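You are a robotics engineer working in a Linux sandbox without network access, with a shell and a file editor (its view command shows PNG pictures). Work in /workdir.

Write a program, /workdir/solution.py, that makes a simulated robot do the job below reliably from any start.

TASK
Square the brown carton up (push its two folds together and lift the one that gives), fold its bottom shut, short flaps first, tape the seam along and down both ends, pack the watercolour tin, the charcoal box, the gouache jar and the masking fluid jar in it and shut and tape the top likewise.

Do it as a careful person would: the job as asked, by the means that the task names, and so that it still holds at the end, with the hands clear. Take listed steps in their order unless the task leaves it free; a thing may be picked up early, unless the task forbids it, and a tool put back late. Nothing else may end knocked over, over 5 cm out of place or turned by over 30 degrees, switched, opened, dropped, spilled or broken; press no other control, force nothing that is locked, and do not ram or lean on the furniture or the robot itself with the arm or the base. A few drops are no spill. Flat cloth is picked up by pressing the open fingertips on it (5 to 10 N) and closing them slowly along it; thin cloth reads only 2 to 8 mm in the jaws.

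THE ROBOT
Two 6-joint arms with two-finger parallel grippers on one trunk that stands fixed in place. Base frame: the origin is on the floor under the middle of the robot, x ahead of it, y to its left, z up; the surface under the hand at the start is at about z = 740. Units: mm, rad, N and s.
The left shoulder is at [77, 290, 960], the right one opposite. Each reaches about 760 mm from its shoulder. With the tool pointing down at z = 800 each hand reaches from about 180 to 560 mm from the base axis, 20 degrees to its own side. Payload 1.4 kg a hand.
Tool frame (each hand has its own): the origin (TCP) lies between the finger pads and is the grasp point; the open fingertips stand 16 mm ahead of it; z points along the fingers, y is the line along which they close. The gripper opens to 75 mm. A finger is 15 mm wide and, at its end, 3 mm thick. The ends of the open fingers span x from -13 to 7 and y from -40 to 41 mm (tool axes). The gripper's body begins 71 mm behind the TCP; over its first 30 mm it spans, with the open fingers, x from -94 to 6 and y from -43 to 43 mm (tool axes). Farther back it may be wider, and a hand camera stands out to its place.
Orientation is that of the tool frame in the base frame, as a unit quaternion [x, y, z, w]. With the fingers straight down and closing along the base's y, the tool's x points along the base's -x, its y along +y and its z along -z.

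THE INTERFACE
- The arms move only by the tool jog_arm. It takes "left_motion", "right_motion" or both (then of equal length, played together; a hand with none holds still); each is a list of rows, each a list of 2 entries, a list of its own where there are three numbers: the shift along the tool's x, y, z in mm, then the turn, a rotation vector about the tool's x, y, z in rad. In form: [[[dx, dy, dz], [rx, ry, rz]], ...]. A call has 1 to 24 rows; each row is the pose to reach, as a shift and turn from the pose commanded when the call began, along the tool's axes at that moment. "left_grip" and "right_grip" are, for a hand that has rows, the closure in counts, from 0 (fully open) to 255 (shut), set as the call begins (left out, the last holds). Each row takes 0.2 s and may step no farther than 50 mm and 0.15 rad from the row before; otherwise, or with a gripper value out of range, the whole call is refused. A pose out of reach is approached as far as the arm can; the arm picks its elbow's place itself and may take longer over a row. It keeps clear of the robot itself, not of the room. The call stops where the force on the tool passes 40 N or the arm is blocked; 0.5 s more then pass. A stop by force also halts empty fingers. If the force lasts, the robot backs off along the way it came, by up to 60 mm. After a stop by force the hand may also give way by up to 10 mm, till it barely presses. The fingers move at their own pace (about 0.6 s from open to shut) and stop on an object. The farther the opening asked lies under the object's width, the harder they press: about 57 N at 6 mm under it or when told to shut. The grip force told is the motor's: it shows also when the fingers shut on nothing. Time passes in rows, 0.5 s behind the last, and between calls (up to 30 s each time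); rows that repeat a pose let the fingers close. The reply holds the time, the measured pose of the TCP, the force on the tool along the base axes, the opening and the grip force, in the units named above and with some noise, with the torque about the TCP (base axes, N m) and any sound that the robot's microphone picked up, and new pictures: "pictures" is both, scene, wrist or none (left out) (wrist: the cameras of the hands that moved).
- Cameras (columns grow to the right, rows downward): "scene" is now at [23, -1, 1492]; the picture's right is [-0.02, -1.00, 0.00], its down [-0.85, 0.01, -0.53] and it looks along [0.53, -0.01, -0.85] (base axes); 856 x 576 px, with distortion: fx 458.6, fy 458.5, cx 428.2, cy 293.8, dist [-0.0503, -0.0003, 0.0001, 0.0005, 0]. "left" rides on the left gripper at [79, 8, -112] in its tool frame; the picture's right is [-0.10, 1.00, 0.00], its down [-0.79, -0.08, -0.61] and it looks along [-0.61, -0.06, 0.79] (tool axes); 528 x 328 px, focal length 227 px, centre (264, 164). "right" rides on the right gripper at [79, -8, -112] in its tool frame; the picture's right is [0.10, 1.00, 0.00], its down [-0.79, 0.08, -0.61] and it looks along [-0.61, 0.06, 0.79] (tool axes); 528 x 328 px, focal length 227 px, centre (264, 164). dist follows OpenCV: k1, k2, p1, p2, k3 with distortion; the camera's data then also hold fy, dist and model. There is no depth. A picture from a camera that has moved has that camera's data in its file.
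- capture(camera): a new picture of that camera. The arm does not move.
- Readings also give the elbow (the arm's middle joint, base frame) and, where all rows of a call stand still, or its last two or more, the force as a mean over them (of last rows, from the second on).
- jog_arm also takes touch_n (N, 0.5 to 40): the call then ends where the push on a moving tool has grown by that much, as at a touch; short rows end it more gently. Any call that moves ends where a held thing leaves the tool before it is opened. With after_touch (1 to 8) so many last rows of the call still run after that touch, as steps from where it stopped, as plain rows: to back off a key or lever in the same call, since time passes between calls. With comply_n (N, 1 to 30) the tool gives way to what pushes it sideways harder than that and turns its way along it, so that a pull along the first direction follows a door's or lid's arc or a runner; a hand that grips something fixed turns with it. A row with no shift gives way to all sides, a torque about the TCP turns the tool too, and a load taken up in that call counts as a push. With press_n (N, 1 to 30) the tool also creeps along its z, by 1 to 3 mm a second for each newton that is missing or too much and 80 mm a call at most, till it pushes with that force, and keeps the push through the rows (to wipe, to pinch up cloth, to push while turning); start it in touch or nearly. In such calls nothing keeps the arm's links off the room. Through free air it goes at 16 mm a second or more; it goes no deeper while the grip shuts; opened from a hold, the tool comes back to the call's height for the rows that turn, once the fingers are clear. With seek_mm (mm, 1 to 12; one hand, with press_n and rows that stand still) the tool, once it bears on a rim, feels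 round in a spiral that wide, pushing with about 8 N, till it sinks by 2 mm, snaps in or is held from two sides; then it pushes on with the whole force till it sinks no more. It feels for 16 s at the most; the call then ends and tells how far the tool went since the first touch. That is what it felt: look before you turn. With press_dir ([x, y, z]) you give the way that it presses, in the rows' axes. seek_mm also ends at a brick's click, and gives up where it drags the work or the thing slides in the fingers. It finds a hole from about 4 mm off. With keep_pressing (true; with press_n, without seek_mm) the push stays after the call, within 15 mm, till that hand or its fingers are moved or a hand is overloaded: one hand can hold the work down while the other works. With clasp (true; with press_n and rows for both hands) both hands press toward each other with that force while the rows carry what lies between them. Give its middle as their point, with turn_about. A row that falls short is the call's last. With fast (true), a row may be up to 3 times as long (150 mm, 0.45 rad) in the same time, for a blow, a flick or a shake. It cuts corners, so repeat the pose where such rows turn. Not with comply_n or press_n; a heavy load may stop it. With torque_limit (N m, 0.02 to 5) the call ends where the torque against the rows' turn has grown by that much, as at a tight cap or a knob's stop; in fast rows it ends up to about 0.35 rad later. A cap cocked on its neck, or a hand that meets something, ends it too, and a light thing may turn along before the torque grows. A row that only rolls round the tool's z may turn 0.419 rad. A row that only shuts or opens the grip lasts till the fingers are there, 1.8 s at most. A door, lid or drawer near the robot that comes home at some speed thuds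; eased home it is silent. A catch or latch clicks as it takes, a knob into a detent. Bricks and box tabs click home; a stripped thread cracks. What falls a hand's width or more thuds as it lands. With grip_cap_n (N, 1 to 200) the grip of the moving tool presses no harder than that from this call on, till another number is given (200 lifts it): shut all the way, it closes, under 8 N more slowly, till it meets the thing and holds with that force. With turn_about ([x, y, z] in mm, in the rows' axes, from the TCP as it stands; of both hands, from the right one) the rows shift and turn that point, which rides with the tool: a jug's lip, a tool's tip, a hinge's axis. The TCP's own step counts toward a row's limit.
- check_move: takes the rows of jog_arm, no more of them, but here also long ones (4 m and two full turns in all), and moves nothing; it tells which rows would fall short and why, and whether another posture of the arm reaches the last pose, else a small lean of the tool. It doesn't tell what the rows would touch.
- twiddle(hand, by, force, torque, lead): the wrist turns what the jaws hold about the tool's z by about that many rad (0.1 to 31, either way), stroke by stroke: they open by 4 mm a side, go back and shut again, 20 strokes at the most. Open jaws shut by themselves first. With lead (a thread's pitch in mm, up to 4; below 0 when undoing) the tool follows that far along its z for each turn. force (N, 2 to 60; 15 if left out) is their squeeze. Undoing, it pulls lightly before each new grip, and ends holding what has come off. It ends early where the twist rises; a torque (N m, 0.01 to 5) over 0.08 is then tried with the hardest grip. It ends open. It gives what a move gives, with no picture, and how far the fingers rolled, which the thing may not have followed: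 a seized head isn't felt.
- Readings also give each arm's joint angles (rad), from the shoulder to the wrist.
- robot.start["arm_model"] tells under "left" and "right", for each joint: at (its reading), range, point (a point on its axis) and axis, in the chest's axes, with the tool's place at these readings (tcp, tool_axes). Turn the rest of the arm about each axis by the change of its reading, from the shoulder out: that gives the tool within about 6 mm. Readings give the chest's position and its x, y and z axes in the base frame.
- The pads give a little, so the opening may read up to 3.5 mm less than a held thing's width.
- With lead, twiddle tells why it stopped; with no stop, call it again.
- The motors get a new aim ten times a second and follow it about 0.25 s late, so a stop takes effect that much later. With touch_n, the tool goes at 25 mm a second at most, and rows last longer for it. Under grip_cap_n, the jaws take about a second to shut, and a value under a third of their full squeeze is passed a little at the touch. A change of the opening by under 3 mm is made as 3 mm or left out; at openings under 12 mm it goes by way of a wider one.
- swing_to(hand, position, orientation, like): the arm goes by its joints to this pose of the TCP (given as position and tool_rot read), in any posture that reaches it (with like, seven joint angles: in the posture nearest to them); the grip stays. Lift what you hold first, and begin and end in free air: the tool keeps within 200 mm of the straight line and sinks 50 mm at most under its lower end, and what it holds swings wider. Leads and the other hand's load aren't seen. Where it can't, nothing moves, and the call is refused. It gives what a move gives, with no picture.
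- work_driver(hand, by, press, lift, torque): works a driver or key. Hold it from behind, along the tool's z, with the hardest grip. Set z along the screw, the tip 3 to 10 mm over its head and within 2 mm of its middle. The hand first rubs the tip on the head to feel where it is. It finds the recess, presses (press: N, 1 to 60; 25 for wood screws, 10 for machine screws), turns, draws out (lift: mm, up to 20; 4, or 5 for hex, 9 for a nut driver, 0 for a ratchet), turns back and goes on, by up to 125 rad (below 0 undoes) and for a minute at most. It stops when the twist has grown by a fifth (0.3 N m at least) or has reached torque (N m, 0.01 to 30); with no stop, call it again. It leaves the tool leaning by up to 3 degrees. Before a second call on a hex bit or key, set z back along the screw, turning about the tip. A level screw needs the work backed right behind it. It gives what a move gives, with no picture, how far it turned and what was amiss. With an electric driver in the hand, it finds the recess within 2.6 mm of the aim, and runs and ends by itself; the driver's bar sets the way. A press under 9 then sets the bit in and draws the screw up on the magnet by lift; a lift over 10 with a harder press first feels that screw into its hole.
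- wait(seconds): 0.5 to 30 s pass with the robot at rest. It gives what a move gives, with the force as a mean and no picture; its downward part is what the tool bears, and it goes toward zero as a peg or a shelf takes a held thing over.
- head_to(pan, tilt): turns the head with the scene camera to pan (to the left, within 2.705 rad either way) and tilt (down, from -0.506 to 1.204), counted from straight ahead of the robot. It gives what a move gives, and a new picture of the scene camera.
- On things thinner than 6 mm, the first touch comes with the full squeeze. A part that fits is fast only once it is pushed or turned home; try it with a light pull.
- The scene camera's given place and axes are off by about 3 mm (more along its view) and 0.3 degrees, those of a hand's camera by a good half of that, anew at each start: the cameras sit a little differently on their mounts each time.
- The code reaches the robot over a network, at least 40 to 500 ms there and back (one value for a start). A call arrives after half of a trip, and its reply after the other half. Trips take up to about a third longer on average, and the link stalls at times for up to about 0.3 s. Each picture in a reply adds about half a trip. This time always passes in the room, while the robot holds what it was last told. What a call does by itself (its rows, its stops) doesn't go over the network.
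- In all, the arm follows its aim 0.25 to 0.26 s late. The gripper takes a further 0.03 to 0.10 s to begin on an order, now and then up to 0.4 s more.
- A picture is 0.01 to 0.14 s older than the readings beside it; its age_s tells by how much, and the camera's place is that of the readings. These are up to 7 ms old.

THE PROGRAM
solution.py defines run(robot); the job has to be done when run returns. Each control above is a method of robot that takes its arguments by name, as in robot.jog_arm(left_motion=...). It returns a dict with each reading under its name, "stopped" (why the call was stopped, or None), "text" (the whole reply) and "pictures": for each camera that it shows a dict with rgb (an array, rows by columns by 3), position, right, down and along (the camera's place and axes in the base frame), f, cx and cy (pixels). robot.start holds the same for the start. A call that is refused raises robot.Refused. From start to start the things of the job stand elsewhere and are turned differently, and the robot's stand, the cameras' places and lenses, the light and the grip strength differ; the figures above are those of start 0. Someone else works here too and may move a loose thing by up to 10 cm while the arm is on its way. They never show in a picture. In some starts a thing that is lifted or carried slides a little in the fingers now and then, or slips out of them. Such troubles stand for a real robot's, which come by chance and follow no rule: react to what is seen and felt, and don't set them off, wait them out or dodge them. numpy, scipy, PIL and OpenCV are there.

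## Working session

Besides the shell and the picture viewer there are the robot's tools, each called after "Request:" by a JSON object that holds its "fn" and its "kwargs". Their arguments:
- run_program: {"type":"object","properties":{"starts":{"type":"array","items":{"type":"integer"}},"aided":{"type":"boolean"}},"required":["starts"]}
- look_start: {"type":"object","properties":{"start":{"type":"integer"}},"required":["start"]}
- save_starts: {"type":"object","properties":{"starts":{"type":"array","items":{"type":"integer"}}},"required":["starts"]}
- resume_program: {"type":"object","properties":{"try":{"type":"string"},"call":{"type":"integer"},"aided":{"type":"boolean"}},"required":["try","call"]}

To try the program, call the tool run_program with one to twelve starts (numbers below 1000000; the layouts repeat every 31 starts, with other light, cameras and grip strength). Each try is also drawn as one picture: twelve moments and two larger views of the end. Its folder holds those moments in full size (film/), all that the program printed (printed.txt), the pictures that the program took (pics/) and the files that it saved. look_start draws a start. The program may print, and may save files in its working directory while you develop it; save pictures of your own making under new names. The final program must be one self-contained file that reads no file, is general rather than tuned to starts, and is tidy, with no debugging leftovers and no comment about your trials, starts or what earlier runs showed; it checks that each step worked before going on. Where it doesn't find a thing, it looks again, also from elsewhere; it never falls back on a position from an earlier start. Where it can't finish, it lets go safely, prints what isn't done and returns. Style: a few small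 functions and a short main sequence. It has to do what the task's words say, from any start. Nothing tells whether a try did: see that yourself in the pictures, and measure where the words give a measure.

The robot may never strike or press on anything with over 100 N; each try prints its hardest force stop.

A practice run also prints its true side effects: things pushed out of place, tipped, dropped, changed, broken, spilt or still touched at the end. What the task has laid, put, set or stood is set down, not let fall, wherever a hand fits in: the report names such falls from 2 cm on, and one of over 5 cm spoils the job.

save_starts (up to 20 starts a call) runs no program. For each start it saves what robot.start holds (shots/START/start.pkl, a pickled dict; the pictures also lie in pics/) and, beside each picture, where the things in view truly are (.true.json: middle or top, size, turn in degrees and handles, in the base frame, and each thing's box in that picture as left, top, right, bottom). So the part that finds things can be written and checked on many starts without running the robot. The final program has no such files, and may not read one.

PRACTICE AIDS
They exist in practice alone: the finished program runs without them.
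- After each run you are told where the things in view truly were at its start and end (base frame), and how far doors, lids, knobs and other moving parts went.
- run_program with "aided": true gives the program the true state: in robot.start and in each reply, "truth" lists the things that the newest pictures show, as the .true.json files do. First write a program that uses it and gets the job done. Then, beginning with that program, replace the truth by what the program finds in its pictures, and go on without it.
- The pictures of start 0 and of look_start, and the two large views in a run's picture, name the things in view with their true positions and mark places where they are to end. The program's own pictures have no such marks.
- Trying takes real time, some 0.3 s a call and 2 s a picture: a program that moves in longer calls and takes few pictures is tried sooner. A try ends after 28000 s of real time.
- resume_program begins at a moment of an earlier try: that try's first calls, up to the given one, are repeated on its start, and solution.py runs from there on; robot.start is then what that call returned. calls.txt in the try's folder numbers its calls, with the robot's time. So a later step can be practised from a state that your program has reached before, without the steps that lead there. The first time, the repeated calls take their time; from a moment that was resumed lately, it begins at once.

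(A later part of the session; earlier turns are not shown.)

```bash
cd /workdir/x; python3 t60.py 095_start1018 110 116 right | cut -c1-200; python3 t60.py 095_start1018 110 116 left | cut -c1-200;  python3 t60.py 095_start1019 93 102 right | cut -c1-200; cat t60.py
```

```text
110 want [  236.   352.  2717. -1139.  1129.   123.] err [ 5. 15. -3.  3. 11.  4.] sense [-1.  1. -1. -1. -1.  1.] bias [-0.  0.  0. -0.  0. -0.] goal [ 409. -138.  851.] off [-1.  0. -5.] pitch 72
111 want [  236.   352.  2717. -1139.  1129.   123.] err [ 1. -8.  4. -4. -2.  8.] sense [-1. -1.  1. -1. -1.  1.] bias [ -5. -15.   3.  -0. -11.  -0.] goal [ 409. -138.  851.] off [-1.  1.  3.] pitch
112 want [  287.   363.  2700. -1141.  1178.   142.] err [-6. -7.  0. -2.  4. -4.] sense [ 1.  1. -1. -1.  1.  1.] bias [ -4. -14.   3.  -0.  -8.  -0.] goal [ 410. -124.  851.] off [ 2. -3.  3.] pitch
113 want [  287.   363.  2700. -1141.  1178.   142.] err [-1. -3. -5. -7.  0.  8.] sense [ 1.  1. -1. -1.  1.  1.] bias [ -4. -14.   3.  -0.  -8.  -0.] goal [ 410. -124.  851.] off [3. 1. 4.] pitch 72
114 want [  287.   284.  2694. -1056.  1178.   142.] err [ -1. -17.  -1. -23.   0.   8.] sense [ 1. -1. -1.  1.  1.  1.] bias [-4. -8.  3. -0. -8. -0.] goal [ 410. -124.  865.] off [ 4.  1. 11.] pitch
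115 want [ 224.   15. 2549. -404. 1069.  184.] err [ -8. -12. -17. -85.  11.  -1.] sense [-1. -1. -1.  1. -1.  1.] bias [-2. -1.  1. -0. -4. -0.] goal [ 392. -135.  896.] off [20. -0. 24.] pitch 62
116 want [ 164.   -1. 2320.  106.  971.  179.] err [  35.    1.  -11.  -73. -112.   22.] sense [-1.  1. -1.  1. -1. -1.] bias [-2. -1.  0. -0. -2. -0.] goal [ 379. -146.  918.] off [-2. 27. 20.] pitch
[ -9. -14.   9. -11. -14.  10.] [-3.  0. -3.]
110 want [  180.   429.  2555. -1009.   909.    88.] err [ 3. 13. -3. 14.  7.  1.] sense [ 1.  1. -1. -1. -1.  1.] bias [ 0. -0.  0.  0.  0.  0.] goal [428. 127. 851.] off [-2. -0. -7.] pitch 72
111 want [  180.   429.  2555. -1009.   909.    88.] err [  0. -15.   5.  -7.  -3.   1.] sense [-1. -1.  1. -1. -1.  1.] bias [ -3. -13.   3. -14.  -7.   0.] goal [428. 127. 851.] off [ 0. -1.  6.] pi
112 want [  227.   436.  2549. -1022.   953.   109.] err [ -4.  -5.  11. -32.   2.   3.] sense [ 1.  1. -1. -1.  1.  1.] bias [ -2. -13.   3. -13.  -5.   0.] goal [427. 113. 851.] off [1. 2. 5.] pitch
113 want [  227.   436.  2549. -1022.   953.   109.] err [  2.  -5.   8. -34.  -2.   8.] sense [ 1.  1. -1. -1.  1.  1.] bias [ -2. -13.   3. -13.  -5.   0.] goal [427. 113. 851.] off [ 1. -1.  6.] pi
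114 want [ 227.  370. 2545. -952.  953.  109.] err [  3.  -5.  12. -13.  -4.   8.] sense [ 1. -1. -1.  1.  1.  1.] bias [-2. -8.  3. -8. -5.  0.] goal [427. 113. 865.] off [-3. -1.  1.] pitch 72
115 want [ 272.  141. 2417. -379.  985.  196.] err [ 11.   2.  21.   5. -36.  -6.] sense [ 1. -1. -1.  1.  1.  1.] bias [-2. -2.  1. -0. -4.  0.] goal [404. 102. 896.] off [-14.  -6.  -6.] pitch 62
116 want [ 298.  112. 2217.   63.  978.  287.] err [  44.   -7.   -2.  -89. -112.   32.] sense [ 1. -0. -1.  1. -1.  1.] bias [-1. -1.  0. -0. -4.  0.] goal [388.  92. 918.] off [ -8. -31.  23.] pitch
[ -9. -14.   9. -11. -14.  10.] [-3.  0. -3.]
95 want [  93.  166. 1798.  885. 1021.  257.] err [-0. -7.  8.  5. -3.  1.] sense [ 1. -1.  1. -1.  1.  1.] bias [-0. -0.  0.  0. -0.  0.] goal [ 385. -173.  971.] off [-3.  0.  0.] pitch 38
96 want [  93.  166. 1798.  885. 1021.  257.] err [-0.  9.  3. -9. -3.  5.] sense [ 1.  1. -1. -1.  1.  1.] bias [-0.  7. -8. -5. -0.  0.] goal [ 385. -173.  971.] off [ 1.  1. -3.] pitch 38
97 want [ 150.  166. 1801.  847. 1039.  321.] err [-2.  9. -3. -7. -6.  0.] sense [ 1.  1.  0. -1.  1.  1.] bias [-0.  7. -8. -4. -0.  0.] goal [ 385. -154.  971.] off [ 2.  1. -1.] pitch 38
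98 want [ 215.  187. 1758.  841. 1060.  220.] err [ -4.   5.  12. -10.   3.  12.] sense [ 1.  1. -1. -1.  1. -1.] bias [-0.  6. -6. -4. -0.  0.] goal [ 388. -137.  972.] off [ 0. -1. -5.] pitch 38
99 want [ 298.  223. 1710.  827. 1085.  -70.] err [-7. 13.  2.  6.  8. 16.] sense [ 1.  1. -1. -1.  1. -1.] bias [-0.  5. -5. -3. -0.  0.] goal [ 395. -119.  966.] off [-0. -3. -6.] pitch 37
100 want [ 370.  246. 1720.  775. 1105. -433.] err [-2.  9. -3. 26.  7. 18.] sense [ 1.  1.  1. -1.  1. -1.] bias [-0.  4. -4. -2. -0.  0.] goal [ 402. -105.  951.] off [-4. -3. -4.] pitch 37
101 want [ 417.  245. 1777.  714. 1116. -864.] err [-0.  8.  0. 31. -2. 28.] sense [ 1.  0.  1. -1.  1. -1.] bias [-0.  4. -3. -2. -0.  0.] goal [409. -98. 936.] off [-8. -2. -5.] pitch 37
102 want [  432.   250.  1844.   643.  1117. -1088.] err [-3. 12.  1. 15. -0. 20.] sense [ 1.  1.  1. -1.  1. -1.] bias [-0.  4. -2. -1. -0.  0.] goal [413. -95. 918.] off [-4. -3. -6.] pitch 37
[-11. -14.  12. -28. -35.   3.] [-0. -1. -3.]
import sys
from core import *
run=sys.argv[1]; a,b=int(sys.argv[2]),int(sys.argv[3]); hand=sys.argv[4]
D=devlog(run); L={l[0]:l for l in D['log']}
np.set_printoptions(precision=0,suppress=True,linewidth=200)
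for n,arms in D['arms']:
    if a<=n<=b:
        for name,want,sense,bias,push,held,goal,offset,base in arms:
            if name==hand:
                q=np.delete(L[n][3][name+'_joint angles'],2); side=1 if hand=='left' else -1
                P=base@links(side,q+offset)[-1]
                print(n,'want',want*1000,'err',(q-want)*1000,'sense',sense*1,'bias',bias*1000,'goal',goal[:3,3],'off',P[:3,3]-goal[:3,3], 'pitch %.0f'%np.degrees(np.arccos(-goal[2,2])))
print(offset*1000,base[:3,3])
```

```bash
cd /workdir; ls; cat final.sh mk.sh; wc -l src/*
```

```text
dev
final.sh
mk.sh
pics
runs
shots
solution.py
solution_089.py
src
src_e17
src_e21
start0
x
#!/bin/bash
# tidy build of solution.py
cd /workdir; cat src/head.txt src/[a-y]_*.py | grep -v -E '^\s*spy\(' | python3 -c "
import sys,re,ast
s=re.sub(r'\n{4,}','\n\n\n',sys.stdin.read()).rstrip()+'\n'; ast.parse(s); open('solution.py','w').write(s)"
grep -c spy solution.py; awk 'length>120' solution.py; wc -l solution.py
#!/bin/bash
# mk.sh exp.py [run tag]: dev build of solution.py
cd /workdir; cat src/[a-y]_*.py src/z_dev.py "$1" > solution.py
if [ -n "$2" ]; then python3 -c "
import pickle,base64,glob
d=(glob.glob('runs/$2')+glob.glob('runs/$2_*'))[0]; n,b=pickle.load(open(d+'/dev.pkl','rb'))['snaps']['$3']; print('resume',d[5:],n)
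open('solution.py','a').write('STATE = %r\n'%((n,base64.b64encode(b).decode(),'$3'),))"; else echo "STATE = None" >> solution.py; fi
echo "run = lambda robot: dev_run(robot, experiment)" >> solution.py
python3 -c "import ast;ast.parse(open('solution.py').read())"
   148 src/a_math.py
   182 src/b_arm.py
   160 src/c_rig.py
   194 src/d_view.py
   165 src/e_things.py
   188 src/f_find.py
   358 src/g_items.py
   119 src/h_square.py
     5 src/head.txt
   112 src/i_turn.py
   134 src/j_flaps.py
   202 src/k_tape.py
    70 src/l_pack.py
    90 src/y_main.py
   160 src/z_dev.py
  2287 total
```

```bash
cd /workdir; cat src/i_turn.py src/h_square.py src/y_main.py
```

```text
# ---------------------------------------------------------------- moving the carton between both hands

def clasping(rig, frame, pitches, toes, gap=0):
    """Both hands with their fingers aslant on the end walls, on either side of a frame's origin."""
    poses = {}
    for arm, pitch, toe in zip(rig.arms, pitches, toes):
        along = heading(0, pitch)
        hand = pointing(sin(toe) * along - arm.side * cos(toe) * Y, x=np.cross(Y, along))
        contact = -1, -9 * np.sign(hand[:3, 1] @ along), 14
        poses[arm] = arm.eased(fingertip(frame, (0, arm.side * (103 + gap), 0), hand, contact))
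    return poses


def above(rig, frame, pitches, toes):
    """Both hands clear of the end walls and looking at them."""
    return clasping(rig, up(frame, 60), np.where(np.greater(pitches, 90), 60, pitches), np.add(toes, 10), 40)


def standing_clasp(rig, frame, lift=0):
    """The frame between the fingertips, and the hands' pitches and toes, that hold the standing carton at a frame."""
    turned = np.clip(yaw_of(frame) / 55, 0, 1)
    steeper = max(0, 380 - frame[0, 3]) / 2.5
    pitches = 45 + steeper + (40 if rig.carton.state[8] == 3 else 15) * turned, 40 + steeper - 12 * turned
    return up(frame, rig.carton.top[2, 3] - TABLE - 37 + lift), pitches, (50 + 8 * turned,) * 2


def carry(rig, way, force):
    """Clasp the carton and move it. way() lists the frames between the fingertips, with the hands' pitches and toes."""
    def squeeze(frame):
        return rig.both(lambda side: -side * force * frame[:3, 1])

    clear(rig, work_zone(rig), 0)
    approach(rig, "carton", lambda: [above(rig, *way()[0])], 12)
    stages = way()
    rig.move(clasping(rig, *stages[0], 14), settle=1)
    rig.move(clasping(rig, *stages[0]), step=5, hold=0)
    rig.move(clasping(rig, *stages[0]), squeeze(stages[0][0]), hold=2)
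    for stage in stages[1:]:
        rig.move(clasping(rig, *stage), squeeze(stage[0]), step=12, hold=0)
        spy(rig, "carry", 0)
        if np.linalg.norm(at(rig.left.pose, TIP) - at(rig.right.pose, TIP)) < 180:
            raise Trouble("the carton has slipped from between the hands")
    rig.relax(clasping(rig, *stages[-1], 25), step=12)
    rig.move(above(rig, *stages[-1]))


def tip_over(rig, turns):
    """Give the carton a quarter turn away from the robot: in the air at first, then about its far edge on the table."""
    carton = rig.carton

    def way():
        corners = at(inv(carton.frame), np.vstack(carton.parts(carton.state)))
        pivot = corners[:, 2].max() - 37
        ahead = corners[:, 0].max()
        edges = carton.frame @ shift(ahead), rig.work @ shift(-carton.middle(carton.state))
        stages = (0, 0), (0, 14), (15, 17), (30, 19), (45, 17), (58, 10), (68, 2), (79, -1), (90, -3)
        return [(up(blend(*edges, min(angle / 58, 1)), lift) @ shift(*at(Ry(angle), (-ahead, 0, pivot))),
                 [24 + 74 * min(angle / 72, 1)] * 2, (48, 48)) for angle, lift in stages]

    shapes = [(88, 0, 0, 0, 0, turns), (88, *[90 * (turns == 2)] * 4, turns - 1)]
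    for _ in range(3):
        if judge(rig, *shapes) == 0:
            return
        if carton.state[0] < 375:
            swivel(rig, 0)
        carry(rig, way, 10)
        carton.expect(rig.work)
    raise Trouble("the carton can't be tipped over")


def swivel(rig, yaw):
    """Slide the standing carton to the work place, turned by this angle."""
    carton, goal = rig.carton, rig.work @ Rz(yaw)

    def way():
        stages = [(0, 0)] + [(share, 4) for share in np.linspace(0, 1, 6)[1:]] + [(1, -1)]
        return [standing_clasp(rig, blend(carton.frame, goal, share), lift) for share, lift in stages]

    for _ in range(3):
        if near(carton.frame, goal, 22, 0.14):
            return
        carry(rig, way, 7.5)
        carton.expect(goal)
        find(rig, "carton")
    raise Trouble("the carton can't be turned")


def lead_by_flap(rig, place):
    """Slide and turn the open carton with the right hand, by its near long flap."""
    carton, hand, goal = rig.carton, rig.right, place(rig)

    def pinch(frame):
        inward, height = arc(carton.state[7], 54, 0)
        return frame @ shift(inward - 72, 0, carton.top[2, 3] - TABLE + height) @ lean(0, 25, x=-Y)

    for _ in range(3):
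        if near(carton.frame, goal, 22, 0.14):
            return
        approach(rig, "carton", lambda: [{hand: up(pinch(carton.frame), 65), rig.left: ASIDE}], 50)
        rig.move({hand: pinch(carton.frame)}, step=15)
        rig.grip({hand: 0})
        if not 1 < hand.width < 8:
            raise Trouble("the fingers missed the flap")
        way = [pinch(blend(carton.frame, goal, share)) for share in np.linspace(0, 1, 8)]
        rig.move({hand: way}, step=14, angle=0.07, settle=1)
        rig.grip({hand: 50})
        rig.move({hand: up(pinch(goal), 65)})
        carton.expect(goal)
        find(rig, "carton")
    raise Trouble("the carton can't be slid into place")


# ---------------------------------------------------------------- squaring the carton up

def flat_way(rig):
    """The frames that the flat carton passes as it is slid, and then turned, to where both hands reach its folds."""
    now = rig.carton.frame
    depth = max(121 * cos(a) + 172 * abs(sin(a)) for a in np.linspace(0, yaw_of(now), 7))
    middle = min(rig.work[0, 3], rig.back - depth - 20), np.clip(rig.gun.state[1] + 370, -230, -85)
    slid, turned = spot(*middle, yaw_of(now)), spot(*middle)
    return [blend(A, B, s) for A, B in ((now, slid), (slid, turned)) for s in np.linspace(0, 1, 7)]


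def work_zone(rig):
    """The room that the standing carton takes as it is turned, and what it will put out of reach behind it."""
    behind = [Box(np.eye(4), (x, 1000), (-400, y), (0, 999)) for x, y in ((690, 0), (520, -70))]
    return [Box(rig.work @ Rz(yaw), (-75, 75), (-105, 105), (0, 240)) for yaw in (-15, 0, 20, 40, 60, 80)] + behind


def flat_zone(rig):
    """The room that the flat carton takes on its way, and the left hand at its fold."""
    way = flat_way(rig)
    return [Box(F, (-121, 121), (-172, 172), (0, 15)) for F in way] + [Box(way[-1], (-10, 100), (0, 280), (0, 99))]


def place_flat(rig):
    """Clear the items away and slide the flat carton into place: with both hands, where the left one reaches it."""
    def choose():
        frames = [F for F in flat_way(rig) if abs(wrap(yaw_of(F) - rig.carton.state[2])) < 45]
        halfway = inv(blend(frames[0], frames[-1], 0.5))[:3, :3]
        poses = {arm: touching(rig, arm, "carton", halfway @ (-10, 95 * arm.side, 11), frames) for arm in rig.arms}
        if any(T is None for T in poses.values()):
            frames = frames[:7]
            poses = {rig.right: touching(rig, rig.right, "carton", (0, 0, 11), frames)}
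        if poses[rig.right] is None:
            raise Trouble("no hand can slide the carton")
        return {arm: hover(frames[0] @ poses[arm]) if arm in poses else ASIDE for arm in rig.arms}, poses, frames

    for _ in range(6):
        clear(rig, work_zone(rig) + flat_zone(rig), 10)
        if near(rig.carton.frame, flat_way(rig)[-1], 15, 0.13):
            return
        _, poses, frames = approach(rig, "carton", choose, 75)
        drag(rig, "carton", poses, frames, 6)
        rig.carton.expect(frames[-1])
        find(rig, "carton")
    raise Trouble("the flat carton can't be slid into place")


def feel_table(rig, poses):
    """Touch the table with the shut fingertips, and correct the arms' heights by it."""
    rig.move(poses, step=12)
    rig.move({arm: up(T, 730 - at(T, TIP)[2]) for arm, T in poses.items()}, step=5, hold=2)
    for arm in poses:
        arm.base = up(arm.base, TABLE - at(arm.pose, patch((-13, 7), (-3, 3), 16))[:, 2].min())
        arm.goal = arm.frames(arm.want)[-1]


def open_up(rig):
    """Push the two folds together, lift the right one, and bend the walls past square so that they spring back to it.

    A fold gives only when pushed on its seam. With one finger on the table, each hand's upper finger is just that
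    high."""
    carton, left, right = rig.carton, rig.left, rig.right
    edge = {left: (0, -3, 16), right: (0, 6.5, 16)}

    def finger(arm, y, z, tilt):
        return arm.eased(fingertip(carton.frame, (0, y, z), Rx(-arm.side * tilt) @ pointing(-UP, y=Y), edge[arm]))

    def at_folds(gap, height=0):
        return {left: finger(left, 170.5 + gap, 3 + height, 30), right: finger(right, -170.5 - gap, 8.5 + height, 40)}

    def on_wall(angle, radius, gap):
        inward, height = arc(angle - 90, radius, gap)
        return finger(right, inward - 30, height + 3.6, 40)

    def squeeze(angle, force, down):
        diagonal = carton.frame[:3, :3] @ unit([0, 200 + 140 * cos(angle), -140 * sin(angle)])
        return {left: -max(force - 6, 0.6 * force) * diagonal * (1, 1, 0) - down * UP,
                right: force * diagonal - 2 * UP * (angle == 0)}

    def shear(*stages):
        for angle, force, radius, gap, tilt in stages:
            rig.move({left: finger(left, 170.5, 6 * sin(tilt), tilt), right: on_wall(angle, radius, gap)},
                     squeeze(angle, force, 5 + force / 5), step=8)
            spy(rig, "square", angle)
        return np.linalg.norm(at(left.pose, edge[left]) - at(right.pose, edge[right]))

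    approach(rig, "carton", lambda: [at_folds(15, 55)], {left: 0, right: 7})
    feel_table(rig, at_folds(15, 8))
    rig.move(at_folds(15, 8), step=12)
    rig.move(at_folds(9, 1), step=5, settle=1)
    rig.move(at_folds(0), squeeze(0, 3, 1), step=5)
    rig.move(at_folds(0), squeeze(0, 3, 10))
    rig.move(at_folds(0), squeeze(0, 24, 10))
    flat = shear((7, 28, 140, 0, 30))
    if shear((13, 24, 140, 0, 30), (20, 17, 140, 0, 30), (30, 12, 140, 0, 30), (42, 9, 140, 0, 30)) > flat - 3:
        shear((7, 10, 140, 0, 30))
        rig.relax(at_folds(15, 8), step=8)
        raise Trouble("the folds don't give")
    shear((60, 6, 140, 0, 30), (80, 4, 138, 1, 36), (95, 2, 135, 2, 45), (110, 1.5, 130, 2, 52), (120, 1, 124, 2, 54))
    rig.relax({left: [finger(left, 205, 40, 54), finger(left, 280, 180, 50)]})
    rig.move({right: [on_wall(angle, 118, 2) for angle in (130, 140, 150)]}, step=10, hold=2)
    spy(rig, "square", 150)
    rig.relax({right: [finger(right, y, z, 40) for y, z in ((45, 112), (15, 147), (-20, 187))]}, step=15)
    carton.expect(carton.frame @ shift(y=72))


def square_up(rig):
    for _ in range(3):
        judge(rig, *((angle, 0, 0, 0, 0, 0) for angle in (2, 85, 60, 40, 22)))
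        if rig.carton.state[3] > 72:
            return
        if rig.carton.state[3] > 12:
            break
        rig.carton.state[3] = 2
        place_flat(rig)
        open_up(rig)
    raise Trouble("the carton isn't square")


# ---------------------------------------------------------------- the job

TRIES = 6


def draw_back(rig, arm):
    """Pull the fingers out along their length, and lift the hand, as far as there is room."""
    backs = [arm.goal @ shift(z=-back) for back in (50, 25, 0)]
    ways = [[T, up(T, share * max(30, 950 - T[2, 3]))] for share in (1, 0.6, 0.3, 0) for T in backs]
    for way in ways:
        postures = np.array([arm.q, *map(arm.solve, way)])
        gaps = arm.clearance(postures, rig.fixed, rig.other(arm))
        if min(map(arm.slack, way)) > 0 and gaps.min() >= min(5, gaps[0] - 1):
            with contextlib.suppress(Trouble):
                return rig.move({arm: way}, step=15)
            arm.rest()


def let_go(rig):
    """Stop pushing, draw the hands clear, put back what they hold, and take them out of the way."""
    for arm in rig.arms:
        arm.rest()
        if arm.held and not holds(arm):
            if arm.held.name not in rig.known:
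                arm.held.state[:2] = (arm.pose @ inv(arm.grasp))[:2, 3]
            arm.held = None
    pinching = {arm: min(arm.width + 10, 75) for arm in rig.arms if arm.squeeze > 15 and arm.width > 1 and not arm.held}
    rig.move({arm: arm.goal for arm in rig.arms}, hold=3, grips=pinching)
    for arm in sorted(rig.arms, key=lambda arm: -arm.goal[2, 3]):
        draw_back(rig, arm)
        rig.confirm(arm)
    for arm in rig.arms:
        if arm.held:
            rig.travel({rig.other(arm): ASIDE})
            put(rig, arm, arm.held.frame)
    rig.stand_aside()


def attempt(rig, step, *arguments):
    """Do a step; after a trouble, let go, look at everything anew and try again."""
    for tries in range(TRIES):
        try:
            if tries:
                let_go(rig)
            if rig.work is not None:
                refresh(rig)
            return step(rig, *arguments)
        except Trouble as trouble:
            print(f"Trouble: {trouble}.")
            if tries == TRIES - 1:
                raise


def get_ready(rig):
    calibrate(rig, survey(rig))


def closing(end):
    return [(f"folding the short {end} flaps", fold_short_flaps), (f"folding the long {end} flaps", fold_long_flaps),
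            (f"taping the {end}", tape_seam)]


STEPS = [("finding the things", get_ready),
         ("squaring the carton up", square_up),
         ("standing it bottom up", tip_over, 1),
         *closing("bottom"),
         ("turning it back", swivel, 0),
         ("laying it on its side", tip_over, 2),
         ("standing it on its bottom", tip_over, 3),
         ("opening its top", open_short_flaps),
         ("bringing it to the right hand", lead_by_flap, packing_place),
         *((f"packing the {name}", pack, name) for name in ITEMS),
         ("bringing it back to the middle", lead_by_flap, work_place),
         *closing("top"),
         ("putting the tape gun back", return_gun)]


def run(robot):
    rig = Rig(robot)
    for number, (_, step, *arguments) in enumerate(STEPS):
        try:
            attempt(rig, step, *arguments)
        except Trouble:
            print("Not done:", "; ".join(name for name, *_ in STEPS[number:]))
            with contextlib.suppress(Trouble):
                let_go(rig)
            return
    print("The carton is packed and taped.")
```

```bash
cd /workdir; cat src/f_find.py src/e_things.py
```

```text
# ---------------------------------------------------------------- finding things

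def match(views, thing, guess, spread, least=0.4):
    """Fit a thing to the views; gives its state and the share that matches of its outline in sight, which counts
    as no less than a given part of the whole."""
    state, counts = fit(lambda x: [(view, view.camera, thing.parts(x), thing.colour) for view in views],
                        guess, np.pad(spread, (0, len(guess) - len(spread))), (12, 8, 5, 3, 3))
    matched, seen = np.sum(counts, 0)
    whole = len(outline(views[0], views[0].camera, thing.parts(state)))
    return state, matched / max(seen, least * whole, 8)


def sight(rig, name, views, spread=None, reach=130, enough=0.62):
    """Update a thing from the views: where it should be, or else within reach of there. Tells how well it matches."""
    thing = rig.things[name]
    spread = thing.spread if spread is None else spread
    state, share = match(views, thing, thing.state, spread) if name in rig.known else (None, 0)
    low = np.maximum(thing.state[:2] - reach, (rig.front, -420 if name in ITEMS else -760))
    high = np.minimum(thing.state[:2] + reach, (rig.front + 470, rig.left_edge - 10))
    yaws = thing.state[2] + (np.arange(-thing.period / 2, thing.period / 2, 4) if thing.period else np.zeros(1))
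    taken = rig.gun.boxes() if name in ITEMS and "tape gun" in rig.known else []
    taken += [Box(rig.carton.frame, *block(220, 280, 99))] * (name == "tape gun")
    needed, least = share + 0.1 * (share >= enough), 0.85 if name == "tape gun" and name in rig.known else 0.4
    for view in views:
        if share < 0.8 and reach:
            guess = np.r_[search(view, thing, yaws, low, high, taken), thing.state[3:]]
            found = match(views, thing, guess, spread, least)
            if found[1] >= max(needed, share):
                state, share = found
    twins = [rig.things[other] for other in FLAT_ITEMS if name in FLAT_ITEMS and other != name
             and (other in rig.known or rig.things[other].level)]
    if share < enough or any(np.hypot(*(state[:2] - twin.state[:2])) < 25 for twin in twins):
        return 0
    thing.state = state
    rig.known.add(name)
    return share


def judge(rig, *shapes):
    """Find the carton, and tell which of the shapes fits it best. The first is the likeliest, and one that fits only
    when it is turned far round is unlikely."""
    rig.stand_aside()
    carton, view, place, results = rig.carton, rig.look(), rig.carton.state[:3], []
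    for shape in shapes:
        carton.state = np.r_[place, shape]
        share = sight(rig, "carton", [view], (20, 20, 10, 6 * (shape[0] > 10)), reach=250)
        turned = abs(wrap(carton.state[2] - place[2], 180)) > 60
        results.append((share * (1 if results else 1.04) * (0.85 if turned else 1), carton.state))
        spy(rig, "judge", (share, *carton.state))
    best = int(np.argmax([share for share, _ in results]))
    share, carton.state = results[best]
    if not share:
        find(rig, "carton")
    return best


def find(rig, name, spread=None):
    """Look for a thing: from the head, then with the arms out of the way, then from the hands."""
    if not sight(rig, name, [rig.look()], spread):
        rig.stand_aside()
        if not sight(rig, name, [rig.look()], spread, reach=600):
            middle = np.r_[rig.things[name].state[:2], TABLE]
            for arm in rig.arms:
                for posture in outlooks(rig, arm, middle, 2):
                    rig.travel({arm: posture})
                    if sight(rig, name, [rig.look(arm)], spread, reach=300):
                        return rig.things[name]
                rig.travel({arm: ASIDE})
            rig.known -= {name} - {"carton"}
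            raise Trouble(f"the {name} can't be found")
    return rig.things[name]


def approach(rig, name, choose, grips=None, spread=None):
    """Go to the poses that choose() gives first, and look from there; starts anew if the thing has moved."""
    thing = rig.things[name]
    for _ in range(4):
        choice = choose()
        before = thing.frame
        widths = grips if isinstance(grips, dict) else {arm: grips for arm in choice[0] if grips is not None}
        rig.travel(choice[0], widths, hold=2)
        views = [rig.look(arm) for arm, goal in choice[0].items() if goal is not ASIDE] + [rig.look()]
        seen = sight(rig, name, views, spread, reach=0)
        if not seen:
            find(rig, name, spread)
        if near(before, thing.frame, 12, 0.15):
            if not seen:
                rig.travel(choice[0])
            return choice
        spy(rig, "moved", (name, apart(before, thing.frame)))
    raise Trouble(f"the {name} doesn't stay where it is seen")


def outlooks(rig, arm, middle, count):
    """Postures, as unlike as can be, in which the hand's camera looks at a point from its own side."""
    random, found = np.random.default_rng(1), []
    for distance in np.linspace(270, 720, 2500):
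        way = heading(random.uniform(-110, 30) * arm.side, random.uniform(35, 88))
        eye = shift(*(middle - way * distance)) @ pointing(way, x=np.cross(UP, way))
        T = eye @ Rz(random.uniform(-100, 100)) @ Rx(-8) @ inv(arm.camera)
        if arm.slack(T) > 0.2 and 850 < T[2, 3] < 1080:
            found.append(arm.solve(T))
    found = np.array(found)
    centres, radii = arm.balls(found)
    own_side = (arm.side * (centres[..., 1] - np.clip(middle[1], -120, 0)) - radii).min(-1) > 15
    found = found[own_side & (arm.clearance(found, rig.boxes()) > 45)][:90]
    chosen = list(found[:1])
    while 0 < len(chosen) < count:
        chosen.append(found[np.linalg.norm(found[:, None] - chosen, axis=2).min(1).argmax()])
    order = [arm.q]
    while chosen:
        order.append(chosen.pop(int(np.linalg.norm(chosen - order[-1], axis=1).argmin())))
    return order[1:]


def face_carton(view, carton):
    """Turn the flat carton's frame so that its +y points to the fold next to the slits in its upper side."""
    def brightness(y):
        strips = [[(x, y + dy, 11) for x in (-105, -90, -75, -60, 60, 75, 90, 105)] for dy in range(-8, 9)]
        return view.sample(view.colours["light"], view.project(at(carton.frame, strips))).mean(1).min()

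    carton.state[2] = wrap(carton.state[2] + 180 * (brightness(-33) < brightness(33)))


def survey(rig):
    """Find the table, the leaflet that stands on it, and the things of the job."""
    rig.stand_aside()
    rig.call("head_to", pan=-0.08, tilt=1.0)
    view = rig.look()
    rig.front, rig.left_edge = table_edges(view)
    page = np.vstack([patch([0], (-210, 210), 0), patch([150], (-210, 210), 265)])
    leaflet = Thing("leaflet", "paper", [page], [], 360, 10)
    leaflet.state[:2] = rig.front + 400, -200
    sheet = spot(*search(view, leaflet, np.arange(-24, 25, 2), (rig.front + 300, -450), (rig.front + 520, 0)))
    rig.fixed.append(Box(sheet @ Ry(29.5), (-4, 200), (-215, 215), (-10, 310)))
    rig.back = at(sheet, patch([0], (-210, 210), 0))[:, 0].min()
    rig.gun.state[1] = -500
    for name in rig.things:
        if not sight(rig, name, [view], reach=450):
            find(rig, name)
    face_carton(view, rig.carton)
    clutter = clutter_edge(view, rig.front, rig.gun.state[1] - 135)
    rig.fixed.append(Box(np.eye(4), (rig.front + 85, 1200), (-1500, clutter + 15), (0, 930)))
    rig.work = spot(max(410, rig.front + 70), np.clip(rig.gun.state[1] + 420, -125, -40))
    return view


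def calibrate(rig, head_view):
    """Fit the arms' joint offsets and the cameras' mounts to views of the things from many postures."""
    middle, shots = np.r_[rig.carton.state[:2], TABLE], []
    for postures in zip(*(outlooks(rig, arm, middle, 6) for arm in rig.arms)):
        rig.travel(dict(zip(rig.arms, postures)), hold=4)
        shots += [(rig.look(arm), arm, arm.q) for arm in rig.arms]
    things = list(rig.things.values())

    def nudge(x):
        return shift(*x[:3]) @ turn(x[3:])

    def own(x, arm):
        return np.split(x[6:21] if arm is rig.left else x[21:36], (6, 9))

    def scene(x, count):
        cameras = [(head_view, head_view.camera @ nudge(x[:6]))]
        for view, arm, q in shots:
            offset, base, mount = own(x, arm)
            cameras.append((view, shift(*base) @ links(arm.side, q + offset)[-1] @ arm.camera @ nudge(mount)))
        places = x[36:].reshape(-1, 3)[:count]
        parts = [thing.parts(np.r_[place, thing.state[3:]]) for place, thing in zip(places, things)]
        return [(view, camera, p, thing.colour) for view, camera in cameras for p, thing in zip(parts, things)]

    arm_spread = [0.012, 0.012, 0.015, 0.04, 0.03, 0.05, 10, 4, 3] + [1.5] * 3 + [0.003] * 3
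    guess = np.concatenate([np.zeros(36)] + [thing.state[:3] for thing in things])
    spread = np.concatenate([[3, 3, 4] + [0.005] * 3, arm_spread, arm_spread] + [thing.spread for thing in things])
    x, _ = fit(lambda x: scene(x, 1), guess, spread * (np.arange(len(guess)) < 39), (40, 28, 18, 10, 6))
    x, counts = fit(lambda x: scene(x, len(things)), guess, spread, (8, 5, 3, 3), x)
    matched, seen = np.sum(counts[::len(things)], 0)
    if matched < 0.8 * seen:
        raise Trouble("the views of the hands and the head don't agree")
    rig.head = rig.head @ nudge(x[:6])
    for arm in rig.arms:
        arm.offset, base, mount = own(x, arm)
        arm.base, arm.camera = shift(*base), arm.camera @ nudge(mount)
        arm.goal = arm.frames(arm.want)[-1]
    rig.fixed[1].span[0, 1] = 165 + max(0, *(arm.base[0, 3] for arm in rig.arms))
    for place, thing in zip(x[36:].reshape(-1, 3), things):
        thing.state[:3] = place


# ---------------------------------------------------------------- the things on the table

def ring(x, y, z, radius):
    return np.array([(x + radius * cos(a), y + radius * sin(a), z) for a in range(0, 360, 20)])


def patch(xs, ys, z):
    return np.array([(x, y, z) for x in xs for y in ys], float)


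class Thing:
    """Something on the table: its state begins with x, y and yaw; its marks are convex parts of one colour."""

    def __init__(self, name, colour, marks, blocks, period, blur):
        self.name, self.colour, self.marks, self.blocks = name, colour, marks, blocks
        self.period, self.blur = period, blur
        self.state, self.level = np.array([450.0, -100, 0]), 0

    @property
    def spread(self):
        return 20, 20, 10 * bool(self.period)

    @property
    def frame(self):
        return up(spot(*self.state[:3]), self.level)

    def expect(self, frame):
        self.state = np.r_[frame[:2, 3], yaw_of(frame), self.state[3:]]

    def parts(self, state):
        return [at(up(spot(*state[:3]), self.level), mark) for mark in self.marks]

    def boxes(self):
        return [Box(self.frame, *block) for block in self.blocks]


def block(length, width, height):
    return (-length / 2, length / 2), (-width / 2, width / 2), (0, height)


class Item(Thing):
    """A thing to pack; its length lies along its x. Each of its stances, the proper one first, gives its size, the
    colour and the shape that it is known by, and its period, which an upright jar has none of."""

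    def __init__(self, name, *stances):
        super().__init__(name, None, [], [], 0, 4)
        self.stances, self.weight, self.cap = stances, 0.8, 22
        self.lie(0)

    def lie(self, stance):
        (length, width, height), self.colour, mark, self.period = self.stances[stance]
        self.length, self.width, self.height, self.middle = length, width, height, (0, 0, height / 2)
        self.marks, self.blocks = [mark], [block(length, width, height)]
        self.rim = patch(np.linspace(-length / 2, length / 2, 5), (-width / 2, width / 2), 5)
        self.bulk = [(x * (length - width) / 2, 0, height / 2, 0.6 * width) for x in (-1, 0, 1)]

    def ways_to_hold(self):
        """Where fingers may take it: the way they come from, the place along it, and a twist and a tilt."""
        if self.period:
            places, most = (0,) + (-20, 20, -38, 38) * (self.length > 90), 28 if self.width < 40 else 21
            return [(Rz(azimuth) @ shift(along), abs(along) / 40, twist, tilt) for azimuth in (0, 180)
                    for along in places for twist in (0, -14, 14, -most, most) for tilt in (0, -12, 12)]
        return [(Rz(azimuth), 0, 0, tilt) for azimuth in range(0, 360, 15) for tilt in (0, -12, 12)]


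def flat_item(name, size, colour, label, label_colour):
    """A flat box with a label on top. It may also lie on its face or stand on its edge."""
    length, width, height = size
    odd = [(size, colour, Box(np.eye(4), *block(*size)).corners(), 180) for size in (size, (length, height, width))]
    return Item(name, (size, label_colour, patch(*block(*label, 0)[:2], height), 180), *odd)


def jar(name, width, colour):
    """A jar with a coloured lid. It may also lie on its side."""
    lid = np.vstack([ring(0, 0, z, 21.3) for z in (28.5, 42)])
    return Item(name, ((width, width, 42), colour, lid, 0),
                ((42, width, width), colour, at(shift(-21, 0, width / 2) @ Ry(90), lid), 360))


class Gun(Thing):
    """The tape gun, with the handle toward its -x."""

    ROLLER = np.array([141.5, -50.5, 29])

    def __init__(self):
        super().__init__("tape gun", None, [], [], 360, 8)
        self.width, self.height, self.weight, self.middle, self.cap = 22.5, 39, 3.2, (20, 0, 29), 200
        self.bulk = [(36 + x, 9 + y, 29, 36) for x in (-20, 20) for y in (-20, 20)]
        self.bulk += [(125, -42, 29, 34), (-60, -17, 27, 20), (-135, -17, 27, 20)]
        self.lie(0)

    def lie(self, stance):
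        """It lies on its side, or else (-1) stands on its roll and the end of its handle, with the plate toward -y."""
        handle = Box(np.eye(4), (-151, -24), (-27, -8.5), (11.5, 42.5)).corners()
        self.colour, self.marks = "red", [ring(36.3, 9.3, 52.5, 36), handle]
        self.blocks = [((-20, 92), (-46, 64), (0, 58)), ((-153, -20), (-29, -6), (0, 46)),
                       ((60, 155), (-64, -15), (0, 58))]
        if stance < 0:
            edge = shift(z=55) @ Ry(-21) @ Rx(-90) @ shift(-36.3, -9.3, -28)
            rolls = [np.vstack([ring(x, y, z, radius) for z in (4, 52)])
                     for x, y, radius in ((36.3, 9.3, 55), (*self.ROLLER[:2], 12.5))]
            self.colour, self.marks = "hot", [at(edge, part) for part in (handle, *rolls)]
            self.blocks = [((-190, -50), (-20, 20), (0, 75)), ((-55, 100), (-30, 30), (0, 160))]

    def ways_to_hold(self):
        return [(shift(along, -17.5) @ Rz(azimuth), cost, 0, tilt)
                for along, cost in ((-72, 0), (-52, 0.3), (-95, 1.5), (-120, 4))
                for azimuth in (0, 180) for tilt in (0, -12, 12, -22, 22)]


class Carton(Thing):
    """State: x, y, yaw and its shape. That is the angle between its walls; how far the flaps at its near or upper end
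    are folded in (the short ones at +y and -y, the long one at +x or on top, the other long one); and the quarter
    turns that it has been tipped: 0 it lies, 1 its bottom is up, 2 it lies taped, 3 it stands on its bottom."""

    LENGTH, WIDTH, FLAP, BOARD = 200, 140, 70, 3.6

    def __init__(self):
        super().__init__("carton", "card", [], [], 180, 10)
        self.state = np.array([450.0, -200, 0, 2, 0, 0, 0, 0, 0])

    def middle(self, state):
        """The height of the walls' middle."""
        return {1: 121, 3: 53}.get(state[8], self.WIDTH / 2 * sin(state[3]) + self.BOARD)

    @property
    def top(self):
        """A frame in the middle of the standing carton's upper end, as high as that is when shut."""
        return up(self.frame, self.middle(self.state) + 53)

    def panels(self, state):
        """Walls and flaps. Lying, the tube's axis is the carton's x; standing, its z."""
        side = self.WIDTH * np.array([-cos(state[3]), sin(state[3])])
        b = -(side + [self.LENGTH, 0]) / 2
        a, c, d = b + [self.LENGTH, 0], b + side, -b
        walls = (a, d, 47, state[4]), (c, b, 47, state[5]), (d, c, 51, state[6]), (b, a, 51, state[7])
        half, panels = self.BOARD / 2, []
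        for start, end, hinge, fold in walls:
            length = np.linalg.norm(end - start)
            wall = shift(0, *start) @ Rx(np.degrees(np.arctan2(*(end - start)[::-1]))) @ shift(z=-half)
            flap = (0, self.FLAP), (2, length - 2), (-half, half)
            panels += [(wall, (-hinge, hinge), (0, length), (-half, half)),
                       (wall @ shift(-hinge) @ Ry(180 + fold), *flap),
                       (wall @ shift(hinge) @ Ry(-90 * (state[8] > 1)), *flap)]
        frame = spot(*state[:3]) @ shift(z=self.middle(state)) @ Ry(state[8] % 2 * 90)
        return [Box(frame @ T, *extent) for T, *extent in panels]

    def parts(self, state):
        return [panel.corners() for panel in self.panels(state)]

    def boxes(self):
        return self.panels(self.state)


def the_things():
    things = (Carton(), Gun(), flat_item("watercolour tin", (115, 50, 22), "blue", (105, 39.5), "not blue"),
              flat_item("charcoal box", (110, 36, 26), "black", (100, 28.5), "light"),
              jar("gouache jar", 45, "yellow"), jar("masking fluid jar", 41, "pink"))
    return {thing.name: thing for thing in things}


ITEMS = "watercolour tin", "charcoal box", "gouache jar", "masking fluid jar"
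FLAT_ITEMS = ITEMS[:2]
```

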